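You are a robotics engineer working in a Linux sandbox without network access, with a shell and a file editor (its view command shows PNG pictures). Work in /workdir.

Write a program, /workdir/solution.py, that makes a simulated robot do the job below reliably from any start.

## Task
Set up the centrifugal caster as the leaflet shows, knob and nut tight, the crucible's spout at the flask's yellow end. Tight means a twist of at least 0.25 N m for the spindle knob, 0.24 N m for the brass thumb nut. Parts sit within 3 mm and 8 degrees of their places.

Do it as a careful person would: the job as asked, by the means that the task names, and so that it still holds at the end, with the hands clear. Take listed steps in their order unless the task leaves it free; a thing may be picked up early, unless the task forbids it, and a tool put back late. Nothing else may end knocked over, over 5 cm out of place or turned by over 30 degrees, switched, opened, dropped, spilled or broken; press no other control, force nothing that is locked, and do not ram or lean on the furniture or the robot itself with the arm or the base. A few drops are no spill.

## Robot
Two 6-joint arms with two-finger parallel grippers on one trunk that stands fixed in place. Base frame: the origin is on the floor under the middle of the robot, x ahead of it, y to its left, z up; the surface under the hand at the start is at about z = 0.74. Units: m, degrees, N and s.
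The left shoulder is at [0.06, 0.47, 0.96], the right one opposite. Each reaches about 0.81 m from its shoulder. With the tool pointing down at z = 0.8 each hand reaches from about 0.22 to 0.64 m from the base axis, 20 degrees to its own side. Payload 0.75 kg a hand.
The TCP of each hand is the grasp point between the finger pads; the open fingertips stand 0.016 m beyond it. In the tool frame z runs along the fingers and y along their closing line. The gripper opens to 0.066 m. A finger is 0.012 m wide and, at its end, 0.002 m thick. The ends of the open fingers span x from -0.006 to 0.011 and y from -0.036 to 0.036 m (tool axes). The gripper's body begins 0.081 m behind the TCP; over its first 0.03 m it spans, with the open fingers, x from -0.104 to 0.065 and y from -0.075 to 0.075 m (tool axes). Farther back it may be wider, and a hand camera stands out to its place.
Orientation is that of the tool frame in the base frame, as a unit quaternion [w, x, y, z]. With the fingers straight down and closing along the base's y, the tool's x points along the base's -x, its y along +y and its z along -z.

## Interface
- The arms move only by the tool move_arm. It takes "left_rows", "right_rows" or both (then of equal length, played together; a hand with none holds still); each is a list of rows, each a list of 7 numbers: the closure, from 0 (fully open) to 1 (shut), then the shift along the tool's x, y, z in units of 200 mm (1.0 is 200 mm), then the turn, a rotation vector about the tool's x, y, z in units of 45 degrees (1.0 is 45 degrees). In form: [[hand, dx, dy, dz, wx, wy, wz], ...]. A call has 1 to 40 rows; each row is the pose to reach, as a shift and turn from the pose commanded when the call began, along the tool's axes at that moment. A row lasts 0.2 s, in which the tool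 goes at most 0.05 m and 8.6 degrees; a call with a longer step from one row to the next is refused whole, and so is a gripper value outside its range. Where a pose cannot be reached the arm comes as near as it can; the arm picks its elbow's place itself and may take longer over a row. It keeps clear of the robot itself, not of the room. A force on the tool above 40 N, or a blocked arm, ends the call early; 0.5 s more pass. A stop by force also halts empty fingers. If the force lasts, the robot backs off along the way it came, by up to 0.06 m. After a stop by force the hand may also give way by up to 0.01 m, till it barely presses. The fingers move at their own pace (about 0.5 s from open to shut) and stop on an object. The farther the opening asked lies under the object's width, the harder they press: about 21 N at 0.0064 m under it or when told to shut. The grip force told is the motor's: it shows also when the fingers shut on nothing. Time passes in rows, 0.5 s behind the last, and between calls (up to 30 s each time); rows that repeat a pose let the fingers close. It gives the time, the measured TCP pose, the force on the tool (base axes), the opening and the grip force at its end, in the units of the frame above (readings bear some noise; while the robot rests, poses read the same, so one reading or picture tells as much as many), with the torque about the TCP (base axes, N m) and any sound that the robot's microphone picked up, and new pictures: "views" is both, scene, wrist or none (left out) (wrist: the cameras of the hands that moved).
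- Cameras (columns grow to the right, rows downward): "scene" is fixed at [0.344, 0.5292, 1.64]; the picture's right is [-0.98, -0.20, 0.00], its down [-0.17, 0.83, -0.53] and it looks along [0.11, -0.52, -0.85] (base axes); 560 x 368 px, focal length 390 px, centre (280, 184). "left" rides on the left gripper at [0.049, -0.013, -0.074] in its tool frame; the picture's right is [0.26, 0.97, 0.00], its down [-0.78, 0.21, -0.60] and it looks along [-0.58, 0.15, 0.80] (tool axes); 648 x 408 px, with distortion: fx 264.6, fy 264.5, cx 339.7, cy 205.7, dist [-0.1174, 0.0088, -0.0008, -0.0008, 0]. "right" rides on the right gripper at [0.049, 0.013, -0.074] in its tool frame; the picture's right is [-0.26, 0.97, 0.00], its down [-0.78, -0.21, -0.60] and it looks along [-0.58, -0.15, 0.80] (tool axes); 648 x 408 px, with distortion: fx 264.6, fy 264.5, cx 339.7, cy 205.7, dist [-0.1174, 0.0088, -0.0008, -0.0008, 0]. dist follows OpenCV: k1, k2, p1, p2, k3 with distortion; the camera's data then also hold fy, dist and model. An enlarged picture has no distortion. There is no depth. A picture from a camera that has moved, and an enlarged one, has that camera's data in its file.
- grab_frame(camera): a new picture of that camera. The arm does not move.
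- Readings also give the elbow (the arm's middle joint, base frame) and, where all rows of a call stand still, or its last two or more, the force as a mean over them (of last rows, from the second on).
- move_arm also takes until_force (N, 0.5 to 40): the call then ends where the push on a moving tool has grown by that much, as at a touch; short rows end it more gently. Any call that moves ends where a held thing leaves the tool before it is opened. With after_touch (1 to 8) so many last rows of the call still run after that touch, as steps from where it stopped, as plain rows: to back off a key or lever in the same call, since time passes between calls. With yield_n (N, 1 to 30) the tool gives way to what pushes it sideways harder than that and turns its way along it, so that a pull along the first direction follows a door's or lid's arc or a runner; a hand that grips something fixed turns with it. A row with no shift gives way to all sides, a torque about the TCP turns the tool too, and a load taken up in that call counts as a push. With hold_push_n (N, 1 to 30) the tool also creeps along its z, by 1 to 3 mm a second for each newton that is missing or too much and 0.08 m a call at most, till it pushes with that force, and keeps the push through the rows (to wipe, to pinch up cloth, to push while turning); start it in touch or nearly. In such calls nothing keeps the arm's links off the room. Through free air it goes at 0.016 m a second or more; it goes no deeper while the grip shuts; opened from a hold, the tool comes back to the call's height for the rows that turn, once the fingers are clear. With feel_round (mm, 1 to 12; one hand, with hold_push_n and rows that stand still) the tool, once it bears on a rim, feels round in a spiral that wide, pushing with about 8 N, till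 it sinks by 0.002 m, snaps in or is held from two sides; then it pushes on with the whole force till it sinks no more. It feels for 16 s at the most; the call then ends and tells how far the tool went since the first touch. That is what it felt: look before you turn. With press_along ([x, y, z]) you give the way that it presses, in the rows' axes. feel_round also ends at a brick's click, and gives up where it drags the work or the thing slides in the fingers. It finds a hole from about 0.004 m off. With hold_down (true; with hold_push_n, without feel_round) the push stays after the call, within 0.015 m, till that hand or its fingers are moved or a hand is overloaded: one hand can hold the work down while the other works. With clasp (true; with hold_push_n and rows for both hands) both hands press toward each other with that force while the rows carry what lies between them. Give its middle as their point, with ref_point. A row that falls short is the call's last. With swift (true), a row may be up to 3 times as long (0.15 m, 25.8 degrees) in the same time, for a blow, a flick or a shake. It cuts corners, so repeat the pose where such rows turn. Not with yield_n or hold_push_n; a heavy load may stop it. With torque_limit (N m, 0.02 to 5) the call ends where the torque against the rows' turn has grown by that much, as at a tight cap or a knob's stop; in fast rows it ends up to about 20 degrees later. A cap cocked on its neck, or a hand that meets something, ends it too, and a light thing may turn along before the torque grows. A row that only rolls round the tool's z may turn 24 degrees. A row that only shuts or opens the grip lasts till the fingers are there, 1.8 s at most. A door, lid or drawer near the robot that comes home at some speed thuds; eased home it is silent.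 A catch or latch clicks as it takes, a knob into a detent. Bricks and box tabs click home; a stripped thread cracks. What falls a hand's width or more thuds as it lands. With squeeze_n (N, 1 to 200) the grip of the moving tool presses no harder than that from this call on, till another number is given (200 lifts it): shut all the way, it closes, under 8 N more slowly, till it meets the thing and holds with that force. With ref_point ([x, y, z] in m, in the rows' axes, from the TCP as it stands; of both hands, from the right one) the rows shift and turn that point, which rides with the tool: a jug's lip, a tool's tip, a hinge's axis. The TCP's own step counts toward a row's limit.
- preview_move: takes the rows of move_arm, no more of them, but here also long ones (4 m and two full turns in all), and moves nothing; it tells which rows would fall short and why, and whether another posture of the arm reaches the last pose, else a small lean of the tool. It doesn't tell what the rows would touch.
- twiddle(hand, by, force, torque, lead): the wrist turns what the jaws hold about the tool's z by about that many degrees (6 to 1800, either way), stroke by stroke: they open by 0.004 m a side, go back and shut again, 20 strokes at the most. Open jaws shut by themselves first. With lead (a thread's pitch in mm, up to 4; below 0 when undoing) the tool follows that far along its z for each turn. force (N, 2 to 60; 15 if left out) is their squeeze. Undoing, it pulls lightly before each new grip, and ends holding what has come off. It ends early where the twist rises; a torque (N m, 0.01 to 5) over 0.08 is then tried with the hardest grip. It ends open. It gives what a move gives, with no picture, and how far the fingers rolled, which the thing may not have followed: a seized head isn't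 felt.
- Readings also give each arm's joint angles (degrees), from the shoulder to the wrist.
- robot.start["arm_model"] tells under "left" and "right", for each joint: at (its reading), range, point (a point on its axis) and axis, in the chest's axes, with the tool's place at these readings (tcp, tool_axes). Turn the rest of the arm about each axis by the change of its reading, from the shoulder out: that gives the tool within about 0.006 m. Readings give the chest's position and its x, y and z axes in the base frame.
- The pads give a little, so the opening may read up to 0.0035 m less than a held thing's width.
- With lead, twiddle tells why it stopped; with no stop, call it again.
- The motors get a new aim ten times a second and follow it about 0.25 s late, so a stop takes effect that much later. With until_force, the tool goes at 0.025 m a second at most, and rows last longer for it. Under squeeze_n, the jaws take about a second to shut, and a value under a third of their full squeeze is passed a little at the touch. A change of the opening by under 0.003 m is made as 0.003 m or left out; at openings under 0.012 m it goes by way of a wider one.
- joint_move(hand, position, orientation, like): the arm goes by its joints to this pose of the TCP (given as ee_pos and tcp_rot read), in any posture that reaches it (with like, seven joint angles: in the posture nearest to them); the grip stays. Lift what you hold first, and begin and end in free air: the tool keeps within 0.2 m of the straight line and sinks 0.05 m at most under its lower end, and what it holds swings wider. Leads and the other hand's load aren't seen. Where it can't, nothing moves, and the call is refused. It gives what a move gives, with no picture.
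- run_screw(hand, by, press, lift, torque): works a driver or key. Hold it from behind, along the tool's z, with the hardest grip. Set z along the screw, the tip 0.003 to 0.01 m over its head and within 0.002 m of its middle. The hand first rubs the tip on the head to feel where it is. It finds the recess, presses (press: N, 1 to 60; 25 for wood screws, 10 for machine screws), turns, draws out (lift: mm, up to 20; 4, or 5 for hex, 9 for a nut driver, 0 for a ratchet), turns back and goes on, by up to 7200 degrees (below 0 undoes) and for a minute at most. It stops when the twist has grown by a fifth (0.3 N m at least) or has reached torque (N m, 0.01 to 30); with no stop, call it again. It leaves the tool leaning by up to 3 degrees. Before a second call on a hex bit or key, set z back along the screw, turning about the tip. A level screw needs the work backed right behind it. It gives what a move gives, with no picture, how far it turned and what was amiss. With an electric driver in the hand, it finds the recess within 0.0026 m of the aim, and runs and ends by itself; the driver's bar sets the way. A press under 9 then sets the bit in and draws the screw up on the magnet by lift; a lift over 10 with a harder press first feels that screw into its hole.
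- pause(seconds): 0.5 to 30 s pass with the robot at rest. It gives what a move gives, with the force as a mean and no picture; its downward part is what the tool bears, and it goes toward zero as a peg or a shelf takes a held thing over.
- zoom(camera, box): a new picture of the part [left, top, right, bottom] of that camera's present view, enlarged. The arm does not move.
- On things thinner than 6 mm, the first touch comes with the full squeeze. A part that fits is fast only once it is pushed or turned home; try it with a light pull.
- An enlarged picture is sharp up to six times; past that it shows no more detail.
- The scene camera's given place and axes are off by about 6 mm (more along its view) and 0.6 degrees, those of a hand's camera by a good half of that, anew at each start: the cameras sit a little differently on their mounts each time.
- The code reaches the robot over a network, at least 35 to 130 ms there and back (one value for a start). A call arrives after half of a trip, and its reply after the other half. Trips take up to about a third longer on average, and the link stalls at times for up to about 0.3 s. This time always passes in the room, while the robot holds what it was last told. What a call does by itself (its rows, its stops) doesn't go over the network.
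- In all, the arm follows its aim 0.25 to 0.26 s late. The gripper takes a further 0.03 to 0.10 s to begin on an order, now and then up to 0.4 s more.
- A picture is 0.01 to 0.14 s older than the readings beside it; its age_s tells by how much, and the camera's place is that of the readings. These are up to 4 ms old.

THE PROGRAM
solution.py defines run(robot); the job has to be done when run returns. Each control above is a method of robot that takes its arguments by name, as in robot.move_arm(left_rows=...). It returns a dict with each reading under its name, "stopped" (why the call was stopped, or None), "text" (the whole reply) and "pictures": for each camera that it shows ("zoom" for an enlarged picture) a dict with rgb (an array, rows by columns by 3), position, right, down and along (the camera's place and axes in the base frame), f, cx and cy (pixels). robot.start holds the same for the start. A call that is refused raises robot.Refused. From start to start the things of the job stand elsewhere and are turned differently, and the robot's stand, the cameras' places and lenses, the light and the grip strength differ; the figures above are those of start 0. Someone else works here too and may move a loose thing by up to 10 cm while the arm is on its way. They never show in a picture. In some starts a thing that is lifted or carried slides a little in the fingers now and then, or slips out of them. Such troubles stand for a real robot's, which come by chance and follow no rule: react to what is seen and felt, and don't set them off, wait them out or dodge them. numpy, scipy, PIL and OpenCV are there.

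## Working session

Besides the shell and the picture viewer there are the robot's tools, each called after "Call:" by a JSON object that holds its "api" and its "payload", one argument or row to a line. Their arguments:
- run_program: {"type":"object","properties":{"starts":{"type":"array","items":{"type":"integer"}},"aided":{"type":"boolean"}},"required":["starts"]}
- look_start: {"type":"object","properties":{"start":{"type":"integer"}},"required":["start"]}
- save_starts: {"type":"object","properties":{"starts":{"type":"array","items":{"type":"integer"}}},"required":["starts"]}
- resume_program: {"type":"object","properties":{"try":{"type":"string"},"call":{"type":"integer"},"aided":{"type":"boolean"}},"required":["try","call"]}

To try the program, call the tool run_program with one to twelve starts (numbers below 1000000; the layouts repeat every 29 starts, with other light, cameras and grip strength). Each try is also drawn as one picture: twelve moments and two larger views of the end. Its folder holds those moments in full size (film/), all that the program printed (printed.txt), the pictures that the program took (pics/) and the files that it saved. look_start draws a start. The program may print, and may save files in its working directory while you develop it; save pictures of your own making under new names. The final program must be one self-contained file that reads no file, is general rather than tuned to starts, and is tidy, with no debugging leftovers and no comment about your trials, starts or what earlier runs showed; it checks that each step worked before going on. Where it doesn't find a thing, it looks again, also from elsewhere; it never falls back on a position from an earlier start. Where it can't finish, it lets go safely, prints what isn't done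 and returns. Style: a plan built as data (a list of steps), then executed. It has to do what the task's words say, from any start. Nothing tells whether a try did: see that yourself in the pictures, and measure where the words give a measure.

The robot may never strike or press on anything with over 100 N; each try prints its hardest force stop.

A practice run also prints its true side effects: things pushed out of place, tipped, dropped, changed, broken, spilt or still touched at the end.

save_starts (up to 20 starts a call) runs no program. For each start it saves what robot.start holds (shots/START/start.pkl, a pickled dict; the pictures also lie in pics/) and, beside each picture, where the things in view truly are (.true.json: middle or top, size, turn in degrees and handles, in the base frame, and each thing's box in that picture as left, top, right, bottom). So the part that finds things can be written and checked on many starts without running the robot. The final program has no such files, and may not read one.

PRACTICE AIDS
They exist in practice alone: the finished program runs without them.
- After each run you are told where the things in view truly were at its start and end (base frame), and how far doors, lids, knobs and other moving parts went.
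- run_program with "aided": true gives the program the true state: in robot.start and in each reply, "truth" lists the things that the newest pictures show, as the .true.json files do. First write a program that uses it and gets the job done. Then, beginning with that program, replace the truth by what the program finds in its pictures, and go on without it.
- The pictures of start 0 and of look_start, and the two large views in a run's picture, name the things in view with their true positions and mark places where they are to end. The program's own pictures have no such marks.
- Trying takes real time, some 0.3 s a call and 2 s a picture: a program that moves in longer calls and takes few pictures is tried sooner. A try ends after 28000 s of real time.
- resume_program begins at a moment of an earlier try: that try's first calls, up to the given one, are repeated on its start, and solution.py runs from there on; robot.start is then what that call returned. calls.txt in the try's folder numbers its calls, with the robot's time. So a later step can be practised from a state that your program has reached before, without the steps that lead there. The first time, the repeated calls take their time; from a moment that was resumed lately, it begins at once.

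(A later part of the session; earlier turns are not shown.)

```bash
cd /workdir; cat src/e_hand.py; sed -n 255,283p src/g_place.py
```

```text
# ------------------------------------------------------------------ the robot's arms

UPPER_ARM, FOREARM, HAND, KINK = 0.3059, 0.3, 0.1997, 11.31 * DEG
JOINT_RANGE = np.array([[-170, -100, 28.5, -150, 10, -173], [170, 69.5, 170, 150, 124, 173]]) * DEG
FLANGE = np.array([[0, 0, 1.0], [0, 1, 0], [-1, 0, 0]])
DOWN = np.diag([-1.0, 1, -1])
WIDEST = 0.066
TRUNK_FRONT, TRUNK_TOP = 0.178, 0.847
SHOULDER_TORQUE, HEAVY = 12.0, 0.5
OUTERMOST = np.vstack([oblong(-15, 15, -75, 75, -81), oblong(0, 59, -25, 25, -80), oblong(-24, 24, -56, 56, -45),
                       oblong(-104, 30, -25, 25, -105), oblong(-30, 30, -25, 25, -150)]) * MM


class Trouble(Exception):
    """Something did not go as planned."""


def chain(shoulder, q):
    """The tool's pose at these joint angles, and a point on each joint's axis with that axis."""
    R0 = rz(q[0])
    elbow = shoulder + R0 @ ry(q[1] + KINK) @ UP * UPPER_ARM
    R2 = R0 @ ry(q[1] + q[2] - np.pi / 2)
    wrist = elbow + R2[:, 0] * FOREARM
    R4 = R2 @ rx(q[3]) @ ry(q[4])
    T = pose(wrist + R4[:, 0] * HAND, R4 @ rx(q[5]) @ FLANGE)
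    return T, [shoulder, shoulder, elbow, wrist, wrist, wrist], [UP, R0[:, 1], R0[:, 1], R2[:, 0], R4[:, 1], R4[:, 0]]


def jacobian(shoulder, q):
    """How the tool shifts and turns, in its own axes, with each joint."""
    T, points, axes = chain(shoulder, q)
    return np.c_[np.cross(axes, T[:3, 3] - points) @ T[:3, :3], axes @ T[:3, :3]].T


def wrist_of(T):
    return T[:3, 3] - HAND * T[:3, 2]


def joints_for(shoulder, T):
    w = wrist_of(T) - shoulder
    d = np.clip(norm(w), 0.05, UPPER_ARM + FOREARM - 1e-4)
    waist = np.arctan2(w[1], w[0])
    lift = np.arctan2(norm(w[:2]), w[2]) - np.arccos((UPPER_ARM ** 2 + d * d - FOREARM ** 2) / (2 * UPPER_ARM * d))
    bend = np.pi - np.arccos((UPPER_ARM ** 2 + FOREARM ** 2 - d * d) / (2 * UPPER_ARM * FOREARM))
    M = (rz(waist) @ ry(lift + bend - np.pi / 2)).T @ T[:3, :3] @ FLANGE.T
    return np.array([waist, lift - KINK, bend + KINK, np.arctan2(M[1, 0], -M[2, 0]),
                     np.arccos(np.clip(M[0, 0], -1, 1)), np.arctan2(M[0, 1], M[0, 2])])


def tool_turn(heading=0.0, lean=0.0, cant=0.0):
    """Fingers down, then leaned so that they point toward a heading, and canted to one side."""
    return rz(heading) @ rx(cant) @ ry(-lean) @ DOWN


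class Errors:
    """What the pictures have told about the readings: offsets of the six joints and a shift in the
    room, as a Gaussian process over the posture, the load and the time."""

    def __init__(self):
        self.states, self.slopes, self.values, self.noises = np.zeros((0, 8)), [], [], []
        self.weights = np.zeros((0, 9))
        self.count = 0

    @staticmethod
    def kernel(a, b):
        apart = a[:, None] - b
        near = np.exp(-0.5 * (norm(apart[..., :6])[..., None] / (20 * DEG)) ** 2)
        lately = 0.6 ** abs(apart[..., 7:])
        load = (a[:, None, 6:7] * b[:, 6:7]) * np.array([0, 1, 1, 0.5, 0.5, 0])
        joints = 3 ** 2 + 1.2 ** 2 * np.exp(-0.5 * (apart[..., :6] / (35 * DEG)) ** 2) + 0.2 ** 2 * near + 4 * load
        shift = np.array([15, 15, 3]) ** 2 + 0.7 ** 2 * near + 0.5 ** 2 * lately
        return np.concatenate([(joints + 0.1 ** 2 * lately) * DEG ** 2, shift * MM ** 2], -1)

    def at(self, q, load):
        return (self.kernel(np.r_[q, load, self.count][None], self.states)[0] * self.weights).sum(0)

    def learn(self, q, load, slope, value, noise):
        self.count += 1
        self.states = np.vstack([self.states, np.r_[q, load, self.count]])[-60:]
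        self.slopes, self.values, self.noises = (
            (old + [new])[-60:] for old, new in ((self.slopes, slope), (self.values, value), (self.noises, noise)))
        J, n = np.array(self.slopes), len(self.states)
        K = np.einsum("aik,abk,bjk->aibj", J, self.kernel(self.states, self.states), J, optimize=True)
        K[np.arange(n), :, np.arange(n)] += self.noises
        solved = np.linalg.solve(K.reshape(6 * n, 6 * n), np.ravel(self.values))
        self.weights = np.einsum("aik,ai->ak", J, solved.reshape(n, 6))


class Hand:
    """An arm with its gripper and camera. Poses given to it and taken from it are true ones."""

    def __init__(self, robot, side):
        self.robot, self.side = robot, side
        self.sign = 1 if side == "left" else -1
        self.shoulder = np.array([0.06, 0.47 * self.sign, 0.96])
        self.flip = np.array([-self.sign, 1, 1, -self.sign, 1, -self.sign])
        self.errors, self.held, self.grasp, self.load, self.opening = Errors(), None, None, 0.0, WIDEST
        self.extra_sag, self.extra_rub, self.strength = np.zeros(6), np.zeros(6), SHOULDER_TORQUE
        self.read(robot.start)
        self.aim, self.aim_known = self.q, False
        self.lens = robot.start["pictures"][side]
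        self.told_mount = self.mount = inv(self.read_pose(self.q)) @ camera_pose(self.lens)
        self.view, self.offset_sums = Picture(self.lens, self.mount), 0.1 * np.eye(6, 7)
        self.home = pose((0.28, 0.42 * self.sign, 1.06), DOWN)

    def read_pose(self, q):
        return chain(self.shoulder, q)[0]

    def true_pose(self, q):
        error = self.errors.at(q, self.load)
        return pose(error[6:]) @ self.read_pose(q + error[:6])

    def readings_for(self, T):
        q = joints_for(self.shoulder, T)
        for _ in range(3):
            error = self.errors.at(q, self.load)
            q = joints_for(self.shoulder, pose(-error[6:]) @ T) - error[:6]
        return q

    @property
    def T(self):
        return self.true_pose(self.q)

    def read(self, reply):
        self.reply = reply
        self.gap = reply[self.side + "_finger_gap"]
        self.q = np.delete(reply[self.side + "_joint angles"], 2) * DEG * self.flip
        turned = Rotation.from_quat(np.roll(reply[self.side + "_tcp_rot"], -1)).as_matrix()
        self.sharpen(pose(reply[self.side + "_ee_pos"], turned), 0.04 * DEG)

    def read_camera(self, camera):
        """Take in the camera's given place, less its steady offsets from the tool's readings."""
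        read, seen = self.read_pose(self.q), camera @ inv(self.told_mount)
        slope = np.c_[read[:3, :3], np.eye(3)]
        self.offset_sums += slope.T @ np.c_[slope, (seen - read)[:3, 3]]
        offsets = np.linalg.solve(self.offset_sums[:, :6], self.offset_sums[:, 6])
        self.sharpen(pose(-slope @ offsets) @ seen, 0.1 * DEG)

    def sharpen(self, T, doubt):
        """Bring the joint readings into line with a reading of the tool's pose."""
        weights = 1 / slack(0.12, 0.12, 0.06, 0.06)
        J = jacobian(self.shoulder, self.q) * weights[:, None]
        miss = between(self.read_pose(self.q), T) * weights
        self.q = self.q + np.linalg.solve(J.T @ J + np.eye(6) / doubt ** 2, J.T @ miss)

    def learn(self, T, covariance):
        """Take in that a picture shows the tool at T."""
        error = self.errors.at(self.q, self.load)
        for _ in range(2):
            guess = pose(error[6:]) @ self.read_pose(self.q + error[:6])
            slope = np.c_[jacobian(self.shoulder, self.q + error[:6]), np.r_[guess[:3, :3].T, np.zeros((3, 3))]]
            miss = between(guess, T)
            value = miss + slope @ error
            spread = np.r_[[(2 * DEG) ** 2] * 6, [(5 * MM) ** 2] * 3][:, None] * slope.T
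            error = error + spread @ np.linalg.solve(slope @ spread + covariance, miss)
        self.errors.learn(self.q, self.load, slope, value, covariance)

    def lag(self, q, way):
        """How far the soft joints stay from their aim when they come from below (1) or above (-1)."""
        T, points, axes = chain(self.shoulder, q)
        sinks = -np.cross(axes, T[:3, 3] - points)[:, 2]
        out = norm((points[3] - self.shoulder)[:2])
        sag = sinks * (np.array([0, 0, 0.8, 2.2, 2.0, 0]) + self.load * np.array([0, 2.1, 3.5, 9, 9, 0]))
        sag[1] += 3.1 * out
        rub = np.array([0.14, 0.55 + 0.47 * sag[1], 0.45, 0.15, 0.2, 0.2])
        return (sag - way * rub) * DEG + self.extra_sag - way * self.extra_rub

    def send(self, aims, openings=None, **options):
        """Play these joint aims, one a row."""
        rows, last = [], self.aim
        for aim, opening in zip(aims, openings or [self.opening] * len(aims)):
            x = between(self.read_pose(last), self.read_pose(aim))
            count = int(max(norm(x[:3]) / 0.047, norm(x[3:]) / (8.2 * DEG))) + 1
            rows += [(last + (aim - last) * k / count, opening) for k in range(1, count + 1)]
            last = aim
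        for first in range(0, len(rows), 40):
            part, origin = rows[first:first + 40], self.read_pose(self.aim)
            options[self.side + "_rows"] = [
                np.r_[1 - opening / WIDEST, between(origin, self.read_pose(aim)) / slack(200, 200, 45, 45)].tolist()
                for aim, opening in part]
            self.read(self.robot.move_arm(**options))
            self.aim, self.opening = part[-1]
            self.aim_known &= "out of reach" not in self.reply["text"]
            if self.reply["stopped"]:
                self.aim, self.aim_known = self.q, False
                raise Trouble(f"the {self.side} arm stopped: {self.reply['stopped']}")

    def jump(self, q):
        """Go by the joints, after which the motors' aim is known exactly."""
        T = self.read_pose(q)
        self.read(self.robot.joint_move(
            hand=self.side, position=T[:3, 3].tolist(), like=np.insert(q * self.flip / DEG, 2, 0).tolist(),
            orientation=np.roll(Rotation.from_matrix(T[:3, :3]).as_quat(), 1).tolist()))
        self.aim, self.aim_known = q, True

    def renew_aim(self):
        if not self.aim_known:
            self.jump(np.clip(self.q - self.lag(self.q, 0), *JOINT_RANGE))

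    def leads(self, path):
        """The aims that lead the joints through these readings, and the way that each goes last."""
        way, aims = np.zeros(6), []
        for last, q in zip([self.q] + path, path):
            way = np.clip(way + (q - last) / (0.08 * DEG), -1, 1)
            aims.append(np.clip(q - self.lag(q, way), *JOINT_RANGE))
        return aims, way

    def paced(self, path):
        """These readings, with more between them where the shoulder lifts with most of its strength."""
        steps = []
        for last, q in zip([self.q] + path, path):
            stride = np.interp(self.effort(last, self.load), (0.7, 0.8, 0.9), (12, 3, 1)) * DEG
            steps += list(np.linspace(last, q, int(max(0, last[1] - q[1]) / stride) + 2)[1:])
        return steps

    def follow(self, poses, free=True):
        """Go through these poses, one a row, and ease off so that the joints stay where they are.
        In free air a share of the miss is allowed for from then on."""
        poses = [T if self.reaches(T) else self.eased(T) for T in poses]
        path = self.paced([self.readings_for(T) for T in poses])
        aims, way = self.leads(path)
        self.send(aims + [aims[-1], np.clip(path[-1] - self.lag(path[-1], 0), *JOINT_RANGE)])
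        if free:
            self.aim_known &= abs(self.q - path[-1])[[0, 3, 4, 5]].max() < 1.6 * DEG
            if norm(self.T[:3, 3] - poses[-1][:3, 3]) > 0.015:
                self.aim_known, self.extra_sag, self.extra_rub = False, np.zeros(6), np.zeros(6)
                raise Trouble(f"the {self.side} hand was held up")
            miss = 0.25 * np.clip(self.q - path[-1], -0.6 * DEG, 0.6 * DEG) * self.aim_known
            miss[1] *= way[1] > 0 or self.lifts(self.q, self.load)
            self.extra_sag += miss
            self.extra_rub[1] -= miss[1] * way[1]
            self.renew_aim()

    def line(self, T, pace=0.02):
        """Poses from here to T, with the wrist on a straight line."""
        start = self.T
        x = between(start, T)
        count = int(max(norm(x[:3]) / pace, norm(x[3:]) / (6 * DEG))) + 1
        return [pose(wrist_of(start) * (1 - t) + wrist_of(T) * t, start[:3, :3] @ turn(x[3:] * t)) @ pose(UP * HAND)
                for t in np.arange(1, count + 1) / count]

    def go(self, T, across=5 * MM, height=6 * MM, pace=0.02, tries=7):
        """Go straight to T and correct till the tool is within these distances of it, aiming beyond it where
        friction keeps the tool too high or too low."""
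        beyond = 0.0
        for attempt in range(tries):
            goal = self.eased(T)
            miss = self.T[:3, 3] - goal[:3, 3]
            if norm(miss[:2]) < across and abs(miss[2]) < height and norm(between(self.T, goal)[3:]) < 1.2 * DEG:
                break
            if attempt > 1:
                beyond -= 0.5 * np.clip(miss[2], -3 * MM, 3 * MM)
                across, height = across + 0.3 * MM, height + 0.5 * MM
            self.follow(self.line(raised(goal, beyond), pace))

    def rub(self, T, point, radius, press):
        """Go to T and aim `press` lower, sweeping a point of the tool to and fro in one direction after another.
        The shoulder presses; under a heavy load, which would take it too far, the elbow does."""
        heavy = self.load > HEAVY
        q = self.readings_for(raised(self.eased(raised(T, -press), heavy), 0 if heavy else press))
        true, points, axes = chain(self.shoulder, q + self.errors.at(q, self.load)[:6])
        lever = np.c_[np.cross(axes, apply(true, point) - points), axes @ true[:3, 2]].T
        t = np.arange(1, 39)[:, None]
        sweeps = radius * np.sin(t * np.pi / 4) * np.c_[np.cos(t * np.pi / 38), np.sin(t * np.pi / 38), 0 * t]
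        rolls = radius / 0.17 * np.sin(t * np.pi / 2.6)
        wiggle = np.c_[0 * t, 0 * t, np.linalg.solve(lever[:, 2:], np.c_[sweeps, rolls].T).T]
        aim = q - self.lag(q, np.eye(6)[2 if heavy else 1])
        aim[1] -= 0 if heavy else press / lever[2, 1]
        self.send(list(np.clip(self.aim + np.minimum(t / 6, 1) * (aim + wiggle - self.aim), *JOINT_RANGE)) + [aim])

    def effort(self, q, load):
        """The share of its strength that the shoulder needs to lift the arm with a load."""
        T, points, _ = chain(self.shoulder, q)
        out = ([points[2], points[3], T[:3, 3]] - self.shoulder) @ rz(q[0])[:, 0]
        return out @ (9.5, 8.0, 3.5 + 9.81 * load) / self.strength

    def lifts(self, q, load):
        return self.effort(q, load) < 0.96

    def reaches(self, T):
        _, lift, bend, *_ = self.readings_for(T)
        return lift < JOINT_RANGE[1, 1] and bend > JOINT_RANGE[0, 2] + 1.5 * DEG

    def gets_to(self, T):
        """Whether the way to T spares the shoulder a lift that is beyond it with what it holds now."""
        return self.lifts(self.q, self.load) or not self.held or \
            self.readings_for(raised(T, self.T[2, 3] - T[2, 3] - 0.03))[1] > self.q[1]

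    def tipped(self, T, pivot, angle):
        """T, tipped about a point away from the shoulder."""
        return pose(pivot, turn(unit(np.cross(UP, wrist_of(T) - self.shoulder)) * angle)) @ pose(-pivot) @ T

    def eased(self, T, shoulder_rests=False):
        """T, tipped about the held part or the fingertips as far as it takes to reach it and to spare the
        shoulder a lift that is beyond it."""
        pivot, angles = (T @ self.held.T if self.held else T)[:3, 3], np.arange(-15, 5) * DEG
        _, lift, bend, *_ = np.transpose([self.readings_for(self.tipped(T, pivot, angle)) for angle in angles])
        resting, farthest = np.interp([self.q[1], JOINT_RANGE[1, 1] - DEG], np.maximum.accumulate(lift), angles)
        straightest = np.interp(-JOINT_RANGE[0, 2] - 2.5 * DEG, -bend, angles)
        wanted = resting if shoulder_rests or resting > 0 and not self.lifts(self.q, self.load) else 0.0
        return self.tipped(T, pivot, min(wanted, farthest, straightest))

    def rise(self, height, pace=0.02):
        self.follow(self.line(self.eased(raised(self.T, height)), pace), free=False)

    def grip(self, opening):
        if opening != self.opening:
            self.send([self.aim], [opening])

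    def holds(self):
        return self.gap > max(self.grasp.width - 6 * MM, 0.5 * MM)

    def empty(self):
        self.held.T, self.held.held = self.T @ self.held.T, False
        self.held, self.load = None, 0.0

    def strain(self, T, load=0.0, lifting=False):
        """How awkward a pose is; infinite where it is out of reach or the load cannot be lifted from it."""
        if norm(wrist_of(T) - self.shoulder) > 0.63:
            return np.inf
        q = self.readings_for(T)
        if (q < JOINT_RANGE[0] + 3 * DEG).any() or (q > JOINT_RANGE[1] - np.array([3, 1, 3, 3, 3, 3]) * DEG).any():
            return np.inf
        room, effort = self.trunk_room(q), self.effort(q, load)
        if room < 4 * MM or lifting and effort > 0.965:
            return np.inf
        q = q / DEG
        nearness = np.maximum(0, [q[1] - 66.5, (60 - q[2]) / 18, abs(q[3]) / 70, (40 - q[4]) / 20, abs(q[5]) / 130,
                                  2 - room / 0.008])
        return nearness @ nearness + (25 if lifting else 8) * max(0, effort - 0.88)

    def trunk_room(self, q):
        x, _, z = apply(self.read_pose(q), OUTERMOST).T
        return np.maximum(x - TRUNK_FRONT, z - TRUNK_TOP).min()

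    def calibrate(self):
        """Find where the camera sits from where it shows the open fingers."""
        self.grip(WIDEST)
        jaws, here = self.jaws(), np.eye(4)
        picture = self.picture(oblong(0, 0, -0.036, 0.036, 0.01), 0.012)
        snap(picture, here, jaws, [pose(self.mount[:3, 2] * d * MM) for d in range(-15, 16, 3)], (), 0.012)
        for reach in (25, 10):
            fit([picture], here, slack(), {jaws: slack(5, 5, 0.07, 0.07)}, reach=reach)
        if jaws.support > 0.65:
            self.view.mount = self.mount = inv(jaws.T) @ self.mount
        return jaws.support > 0.65

    def jaws(self):
        return Body("jaws", np.eye(4), True, jaws_shape(round(self.gap / MM, 1)))

    def picture(self, points=None, margin=0.0):
        """A picture of the whole view, or enlarged so that it holds these points of the tool frame."""
        if points is None:
            data = self.robot.grab_frame(camera=self.side)["pictures"][self.side]
        else:
            X = apply(inv(self.mount), points)
            X = np.concatenate([X + (a, b, 0) for a in (-margin, margin) for b in (-margin, margin)])
            flat = np.clip(X[:, :2] / np.maximum(X[:, 2:], 0.01), (-1.5, -1), (1.5, 1))
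            r2, (k1, k2) = (flat ** 2).sum(1, keepdims=True), self.lens["dist"][:2]
            uv = flat * (1 + k1 * r2 + k2 * r2 ** 2) * self.lens["f"] + (self.lens["cx"], self.lens["cy"])
            whole = np.array(self.lens["rgb"].shape[1::-1])
            size = whole * np.clip((np.ptp(uv, axis=0) / whole).max(), 1 / 6, 0.9)
            corner = np.clip((uv.min(0) + uv.max(0) - size) / 2, 0, whole - size)
            box = np.r_[corner, corner + size].astype(int).tolist()
            data = self.robot.zoom(camera=self.side, box=box)["pictures"]["zoom"]
        self.read_camera(camera_pose(data))
        return Picture(data, self.mount)


            rough, _ = self.search(finder, picture, "base")
            if rough and all(self.orient(hand, rough.T[:3, 3]) for hand in self.hands_by(rough.T[:3, 3])):
                return
            self.base = None
        raise Trouble("the caster's base is not to be seen")

    def orient(self, hand, spot):
        """Look at the base from the hand's own side. The first hand to see it fixes its pose."""
        for _, picture in self.pictures(self.views_of(hand, spot)):
            known, self.base = self.base, None
            seen, close = self.search(hand, picture, "base")
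            self.base = known or seen and self.base_with_pin(hand, seen.T)
            if seen and self.base:
                ends = round(wrap(yaw_of(self.base.T) - yaw_of(seen.T)) / np.pi)
                start = self.base.T @ inv(seen.T @ pose(R=rz(ends * np.pi))) @ hand.T
                if self.measure(hand, close, {self.base: slack()}, 6, start):
                    return True
            self.base = known
        return False

    def base_with_pin(self, hand, T):
        """The base seen at T, put level and square on the bench and turned as its drive pin shows, or None."""
        ends = [T, T @ pose(R=rz(np.pi))]
        hub = hand.picture(apply(inv(hand.T) @ T, circle(36, 66) * MM))
        contrasts = np.array([pin_contrast(hub, hand, end) for end in ends])
        if not contrasts.max() > 2 * contrasts.min():
            return None
        T = ends[contrasts.argmax()]
        skew = wrap(yaw_of(T), np.pi / 2)
```

```bash
cd /workdir; cat src/a_geom.py src/b_shape.py src/c_parts.py
```

```text
from collections import Counter, namedtuple
from contextlib import contextmanager, suppress
from functools import cached_property, lru_cache
from heapq import heappop, heappush
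from itertools import dropwhile, islice, product
from operator import itemgetter

import cv2
import numpy as np
from scipy.spatial import ConvexHull, KDTree
from scipy.spatial.transform import Rotation

MM = 0.001
DEG = np.pi / 180
BENCH = 0.74
UP = np.array([0.0, 0.0, 1.0])


# ------------------------------------------------------------------ poses

def rx(a):
    c, s = np.cos(a), np.sin(a)
    return np.array([[1, 0, 0], [0, c, -s], [0, s, c]])


def ry(a):
    c, s = np.cos(a), np.sin(a)
    return np.array([[c, 0, s], [0, 1, 0], [-s, 0, c]])


def rz(a):
    c, s = np.cos(a), np.sin(a)
    return np.array([[c, -s, 0], [s, c, 0], [0, 0, 1]])


def turn(vector):
    return cv2.Rodrigues(np.asarray(vector, float))[0]


def rotvec(R):
    return Rotation.from_matrix(R).as_rotvec()


def pose(p=(0, 0, 0), R=None):
    T = np.eye(4)
    T[:3, 3] = p
    if R is not None:
        T[:3, :3] = R
    return T


def inv(T):
    return pose(-T[:3, :3].T @ T[:3, 3], T[:3, :3].T)


def apply(T, points):
    return np.asarray(points) @ T[:3, :3].T + T[:3, 3]


def step(x):
    """The pose of a shift and a rotation vector."""
    return pose(x[:3], turn(x[3:]))


def between(A, B):
    """The shift and the rotation vector that lead from A to B, in A's axes."""
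    D = inv(A) @ B
    return np.r_[D[:3, 3], rotvec(D[:3, :3])]


def raised(T, dz):
    return pose(UP * dz) @ T


def norm(v):
    return np.linalg.norm(v, axis=-1)


def unit(v):
    return v / np.maximum(norm(v), 1e-12)[..., None]


def wrap(a, period=2 * np.pi):
    return (a + period / 2) % period - period / 2


def yaw_of(T):
    return np.arctan2(T[1, 0], T[0, 0])


def tilt_of(T):
    return np.arccos(np.clip(T[2, 2], -1, 1))


def tilts(ways, *angles):
    """Tilts by these angles, in degrees, toward so many sides."""
    return [turn(rz(2 * np.pi * k / ways)[:, 0] * angle * DEG) for k, angle in product(range(ways), angles)]


# ------------------------------------------------------------------ shapes

Solid = namedtuple("Solid", "planes corners middle radius")


class Shape:
    """A thing as convex solids with points along its edges; it is built in millimetres."""

    def __init__(self, spacing=1.5):
        self.spacing = spacing
        self.solids = []
        self.edges = np.zeros((0, 13))

    def line(self, a, b, face1=UP, face2=UP, outline_only=False):
        a, b = np.asarray(a, float), np.asarray(b, float)
        count = max(1, int(norm(b - a) / self.spacing + 0.37))
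        points = a + (b - a) * ((np.arange(count) + 0.5) / count)[:, None]
        rest = np.tile(np.r_[unit(b - a), face1, face2, outline_only], (count, 1))
        self.edges = np.vstack([self.edges, np.c_[points * MM, rest]])
        return self

    def mark(self, ring, face=UP):
        """A closed line on a face, such as the rim of a hole."""
        for a, b in zip(ring, np.roll(ring, -1, 0)):
            self.line(a, b, face, face)
        return self

    def loft(self, rings, soft=(), crease=35, drawn=True):
        """A solid through rings; the rings in `soft` and flat creases show as an outline only."""
        rings = np.asarray(rings, float)
        thinned = rings[:, ::max(1, rings.shape[1] // 16)].reshape(-1, 3) * MM
        planes = np.unique(ConvexHull(thinned).equations.round(6), axis=0)
        self.solids.append(Solid(planes, thinned, thinned.mean(0), norm(thinned - thinned.mean(0)).max()))
        if not drawn:
            return self
        ahead = np.roll(rings, -1, 1)
        sides = unit(np.cross(ahead[1:] - rings[:-1], rings[1:] - ahead[:-1]))
        caps = unit(np.cross(rings, ahead).sum(1))[:, None] * np.ones_like(rings)
        faces = np.concatenate([-caps[:1], sides, caps[-1:]])
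        faces *= np.sign(caps[0, 0] @ (rings[-1].mean(0) - rings[0].mean(0)))
        for k, ring in enumerate(rings):
            for i, corner in enumerate(ring):
                self.line(corner, ahead[k, i], faces[k, i], faces[k + 1, i], k in soft)
                if k:
                    f, g = faces[k, i], faces[k, i - 1]
                    self.line(rings[k - 1, i], corner, f, g, f @ g > np.cos(crease * DEG))
        return self

    def lathe(self, profile, x=0.0, y=0.0, sides=48, **style):
        return self.loft([circle(r, z, x, y, sides) for r, z in profile], **style)

    def box(self, x0, x1, y0, y1, z0, z1, **style):
        return self.loft([oblong(x0, x1, y0, y1, z) for z in (z0, z1)], **style)

    def joined(self, other, T):
        """This shape together with another one at T."""
        both, R = Shape(), T[:3, :3]
        both.solids = self.solids + [Solid(planes @ inv(T), apply(T, corners), apply(T, middle), radius)
                                     for planes, corners, middle, radius in other.solids]
        both.edges = np.vstack([self.edges, np.c_[
            apply(T, other.edges[:, :3]), (other.edges[:, 3:12].reshape(-1, 3) @ R.T).reshape(-1, 9), other.edges[:, 12]]])
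        return both

    @cached_property
    def corners(self):
        return np.vstack([solid.corners for solid in self.solids])

    @cached_property
    def skin(self):
        """Points all over the thing, to test for collisions."""
        thinned = self.edges[np.unique((self.edges[:, :3] / (5 * MM)).round(), axis=0, return_index=True)[1], :3]
        return np.vstack([self.corners, thinned])

    @cached_property
    def end_for_end(self):
        x = self.solids[0].corners[:, 0]
        return pose((x.min() + x.max(), 0, 0), rz(np.pi))

    @cached_property
    def marks(self):
        """The shape with only those edges that tell one end of it from the other."""
        marks = self.joined(Shape(), np.eye(4))
        own, turned = (np.c_[apply(T, self.edges[:, :3]), abs(self.edges[:, 3:6]) * 5 * MM]
                       for T in (np.eye(4), self.end_for_end))
        marks.edges = self.edges[KDTree(turned).query(own)[0] > 2 * MM]
        return marks

    def on_edge(self, R):
        """Its pose over a level surface when it is turned by R."""
        return pose(-UP * (self.corners @ R[2]).min(), R)

    def facing(self, eye):
        """The edge points, with their directions, that face an eye."""
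        ray = eye - self.edges[:, :3]
        a, b = (ray * self.edges[:, 6:9]).sum(1) > 0, (ray * self.edges[:, 9:12]).sum(1) > 0
        return self.edges[np.where(self.edges[:, 12] > 0, a ^ b, a | b), :6]

    def hides(self, eye, points, margin):
        """Which of the points the thing, grown by a margin, hides from an eye."""
        hidden = np.zeros(len(points), bool)
        rays = unit(points - eye)
        for planes, _, middle, radius in self.solids:
            along = rays @ (middle - eye)
            near = np.flatnonzero((norm(middle - eye) ** 2 - along ** 2 < (radius + abs(margin)) ** 2) & ~hidden)
            start = points[near] @ planes[:, :3].T + planes[:, 3] - margin
            slope = planes[:, :3] @ eye + planes[:, 3] - margin - start + 1e-12
            cut = -start / slope
            hidden[near] = (np.where(slope < 0, cut, 0).max(1, initial=0)
                            < np.where(slope > 0, cut, 1).min(1, initial=1))
        return hidden

    def distance(self, points, far=0.05):
        """A lower bound of the nearest point's distance from the thing; below 0 inside it."""
        for planes, _, middle, radius in self.solids:
            near = points[((points - middle) ** 2).sum(1) < (radius + max(far, 0)) ** 2]
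            far = (near @ planes[:, :3].T + planes[:, 3]).max(1).min(initial=far)
        return far


def circle(r, z, x=0.0, y=0.0, sides=32):
    a = np.arange(sides) * 2 * np.pi / sides
    return np.c_[x + r * np.cos(a), y + r * np.sin(a), np.full(sides, z)]


def oblong(x0, x1, y0, y1, z, r=0.0):
    """A rectangle, with its corners rounded by r."""
    middles = [(x1 - r, y1 - r), (x0 + r, y1 - r), (x0 + r, y0 + r), (x1 - r, y0 + r)]
    return np.array([(x + r * np.cos(a), y + r * np.sin(a), z) for k, (x, y) in enumerate(middles)
                     for a in (k + np.linspace(0, 1, 6 if r else 1)) * np.pi / 2])


# ------------------------------------------------------------------ the caster's parts and the gripper

def add_pin(shape, x, y, r, z0, z1):
    return shape.lathe([(r, z0), (r, z1 - 1.3), (r - 1, z1)], x, y, 16)


def base_shape():
    s = Shape(3)
    s.loft([oblong(e - 79.7, 79.7 - e, e - 69.7, 69.7 - e, z, 3 - 0.9 * e) for e, z in
            ((2.5, 0), (0.75, 0.75), (0, 2.5), (0, 7.5), (0.75, 9.25), (2.5, 10))], soft=range(6))
    s.lathe([(61.8, 10), (60.5, 42.2), (59.7, 44.8), (48, 49.7)], soft=(1, 2, 3))
    s.spacing = 1.5
    s.lathe([(35.8, 49.7), (35.8, 61.7)], sides=32, soft=(0,))
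    s.spacing = 1
    s.lathe([(5.5, 62), (5.5, 69), (5, 70.5)], sides=16, soft=(1, 2))
    for x, y, z in oblong(-67.2, 67.2, -57.3, 57.3, 11):
        s.mark(circle(3.8, z, x, y, 16))
    return add_pin(add_pin(s, 0, 0, 4.7, 69, 100), 24, 0, 3, 62, 71)


def arm_shape():
    s = Shape(3).box(-150, 182, -20, 20, 0, 12).box(177, 182, -20, 20, 12, 66)
    s.spacing = 1
    s.mark(circle(6.2, 12)).mark(circle(3.5, 12, 24, 0, 24))
    for x, y in ((52, 0), (84, 0), (142, 11), (142, -11)):
        add_pin(s, x, y, 3, 12, 19)
    return add_pin(s, -120, 0, 4, 12, 64.5)


def disc_shape(r, top, hole, sides=48, boss=0):
    s = Shape().lathe([(r, boss), (r, top)], sides=sides).mark(circle(hole, top))
    return s.lathe([(r / 2, 0), (r / 2, boss)], drawn=False) if boss else s


def carriage_shape():
    s = Shape().box(-31.8, 31.8, -24.8, 24.8, 0.3, 15.8)
    s.solids = []
    s.box(-31.8, 31.8, -24.8, 24.8, 0, 8, drawn=False)
    for a in (-1, 1):
        s.box(*sorted((a * 27.5, a * 31.8)), -24.8, 24.8, 0, 15.8, drawn=False)
        s.box(-31.8, 31.8, *sorted((a * 20.5, a * 24.8)), 0, 15.8, drawn=False)
        s.mark(circle(3.6, 8.2, a * 16, 0, 20))
    return s.mark(oblong(-27.5, 27.5, -20.5, 20.5, 15.8)).mark(oblong(-27.2, 27.2, -20.2, 20.2, 8.2))


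def cradle_shape():
    s = Shape().box(-20, 20, -9.6, 9.6, 0, 8, drawn=False)
    for a in (-1, 1):
        s.loft([[(x, a * y, z) for y, z in ((9.6, 0), (28, 0), (28, 24.3), (26, 24.3), (9.6, 8))]
                for x in (-20, 20)], crease=20)
        s.mark(circle(3.8, 8, 0, a * 11, 20))
        s.line((a * 20, -9.6, 8), (a * 20, 9.6, 8), UP, (a, 0, 0))
        s.line((a * 20, -9.6, 0), (a * 20, 9.6, 0), -UP, (a, 0, 0))
    seam = np.isclose(abs(s.edges[:, 1]), 9.6 * MM) & (s.edges[:, 2] < 7.99 * MM)
    s.edges = s.edges[~seam]
    return s


def crucible_shape():
    s = Shape().loft([oblong(e - 25.7, 26.9 - e, e - 19.2, 19.2 - e, z, 11.2 - e / 2) for e, z in
                      ((2.2, 1), (0, 5), (0, 34), (1.8, 36))], soft=range(4))
    s.mark(oblong(-20.3, 21.5, -13.1, 13.1, 36.1, 6)).mark(circle(3.6, 41, 0, 26.1, 16)[:, [2, 0, 1]], (1, 0, 0))
    return s.loft([circle(r, x, 0, 26.1, 24)[:, [2, 0, 1]] for r, x in ((8.1, 26), (8.1, 39), (6, 41))], soft=range(3))


def flask_shape():
    def ring(r, x):
        return circle(r, x, 0, 25, 48)[:, [2, 0, 1]]

    s = Shape().loft([ring(25, -29.8), ring(25, 29.8)])
    for x in (-27.7, -20.5):
        for a, b in zip(ring(25.1, x), np.roll(ring(25.1, x), -1, 0)):
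            outward = unit((a + b) / 2 - (x, 0, 25))
            s.line(a, b, outward, outward)
    return s.mark(ring(23.5, -29.8), (-1, 0, 0)).mark(ring(23.5, 29.8), (1, 0, 0))


@lru_cache(None)
def jaws_shape(gap):
    s = Shape()
    for a in (-1, 1):
        def at(x, y, z):
            return x, a * (gap / 2 + y), z

        s.loft([[at(x0, y0, z), at(x1, y0, z), at(x1, y1, z), at(x0, y1, z)] for x0, x1, y0, y1, z in
                ((-1.3, 8.7, 0, 1.4, 14.9), (-19, 17.9, 4.9, 23.7, -34))])
        for x in (-9.1, 8.4):
            s.line(at(2, 1.75, -2.4), at(x, 4.9, -34), (0, -a, 0), (0, -a, 0))
        s.loft([[at(x0, 5, z), at(x1, 5, z), at(x2, 10, z), at(x2, y, z), at(x0, y, z)] for x0, x1, x2, y, z in
                ((-19, 18, 19, 24, -34), (-22, 22, 28, 40, -46), (-26, 25, 33, 40, -66))], drawn=False)
    return s


def gripper_shape():
    s = Shape(10).box(-28, 28, -75, 75, -111, -68).box(-30, 30, -30, 30, -200, -111)
    return s.box(-120, -28, -25, 25, -135, -78).box(28, 65, -27, 27, -100, -72)


# tint: log brightness, red over green and green over blue, against the bench.
# patch: middle, length and width of what has that tint, in mm. symmetry: like positions in a turn.
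Kind = namedtuple("Kind", "shape tint patch symmetry mass")
GREEN, RED, YELLOW, BLUE = (-0.3, -0.21, 0.1), (-0.45, 0.7, 0.04), (0.0, 0.2, 0.85), (-0.55, -0.32, -0.35)
BLACK, GREY, WHITE = (-0.75, 0.0, -0.03), (-0.15, 0.0, -0.02), (0.4, 0.04, 0.05)
ROUND = 48
KINDS = {
    "base": Kind(base_shape(), GREEN, (0, 0, 20, 160, 140), 1, 0.0),
    "arm": Kind(arm_shape(), GREEN, (16, 0, 10, 332, 42), 1, 0.55),
    "collar": Kind(disc_shape(16, 10, 5.5), GREY, (0, 0, 8, 30, 30), ROUND, 0.05),
    "knob": Kind(disc_shape(21, 20, 5.3, 8, 6), BLACK, (0, 0, 16, 38, 38), 8, 0.03),
    "large weight": Kind(disc_shape(26, 12, 4.6), RED, (0, 0, 10, 46, 46), ROUND, 0.2),
    "small weight": Kind(disc_shape(20, 12, 4.6), RED, (0, 0, 10, 36, 36), ROUND, 0.12),
    "nut": Kind(disc_shape(15.5, 14, 4.3, 12, 4), YELLOW, (0, 0, 12, 28, 28), 12, 0.05),
    "carriage": Kind(carriage_shape(), BLACK, (0, 0, 10, 64, 50), 2, 0.05),
    "cradle": Kind(cradle_shape(), BLUE, (0, 0, 14, 40, 56), 2, 0.05),
    "crucible": Kind(crucible_shape(), WHITE, (2, 0, 32, 54, 38), 1, 0.05),
    "flask": Kind(flask_shape(), YELLOW, (-24, 0, 45, 9, 44), 1, 0.2),
}
# How a dropped part may lie: turned about its z and then about y, in degrees. With that its tint and symmetry,
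# where the pads can take it, in its upright frame, and its width there.
Fall = namedtuple("Fall", "part spin pitch tint symmetry at width")
FALLS = {
    "crucible on its left side": Fall("crucible", 90, -90, WHITE, 1, (0.6, -10, 9), 52.6),
    "crucible on its right side": Fall("crucible", -90, -90, WHITE, 1, (0.6, 10, 9), 52.6),
    "crucible on its back": Fall("crucible", 0, -90, WHITE, 1, (4, 0, 18), 38),
    "crucible on its rim": Fall("crucible", 0, 180, WHITE, 1, (4, 0, 16), 38),
    "cradle on its face": Fall("cradle", 0, -90, BLUE, 1, (4, 0, 13), 56),
    "cradle on its side": Fall("cradle", -90, -90, BLUE, 1, (0, 20, 8), 40),
    "cradle on its ridges": Fall("cradle", 0, 180, BLUE, 2, (0, 0, 10), 56),
    "flask on its yellow end": Fall("flask", 0, -90, WHITE, ROUND, (2, 0, 25), 50),
    "flask on its plain end": Fall("flask", 180, -90, WHITE, ROUND, (-2, 0, 25), 50),
}


def lying(fall):
    """The pose of a fallen part over the spot on the bench that is under the pads."""
    R = ry(fall.pitch * DEG) @ rz(fall.spin * DEG)
    return pose((*-R[:2] @ fall.at * MM, -(KINDS[fall.part].shape.corners @ R[2]).min()), R)


def fallen_kind(fall):
    shape = Shape().joined(KINDS[fall.part].shape, lying(fall))
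    low, high = shape.corners.min(0) / MM, shape.corners.max(0) / MM
    patch = (*(low + high)[:2] / 2, 0.7 * high[2], *0.9 * (high - low)[:2])
    return Kind(shape, fall.tint, patch, fall.symmetry, KINDS[fall.part].mass)


KINDS.update({name: fallen_kind(fall) for name, fall in FALLS.items()})
GRIPPER, FOREARM_SHAPE = gripper_shape(), Shape(20).box(-250, 25, -30, 30, -28, 28)
FLASK_REST = Shape(8).box(-35, 35, -36, 36, 0, 12)
LEAFLET = Shape(15).loft([[(-4, y, 0), (195, y, 0), (165, y, 275), (134, y, 275)] for y in (-222, 222)])
```

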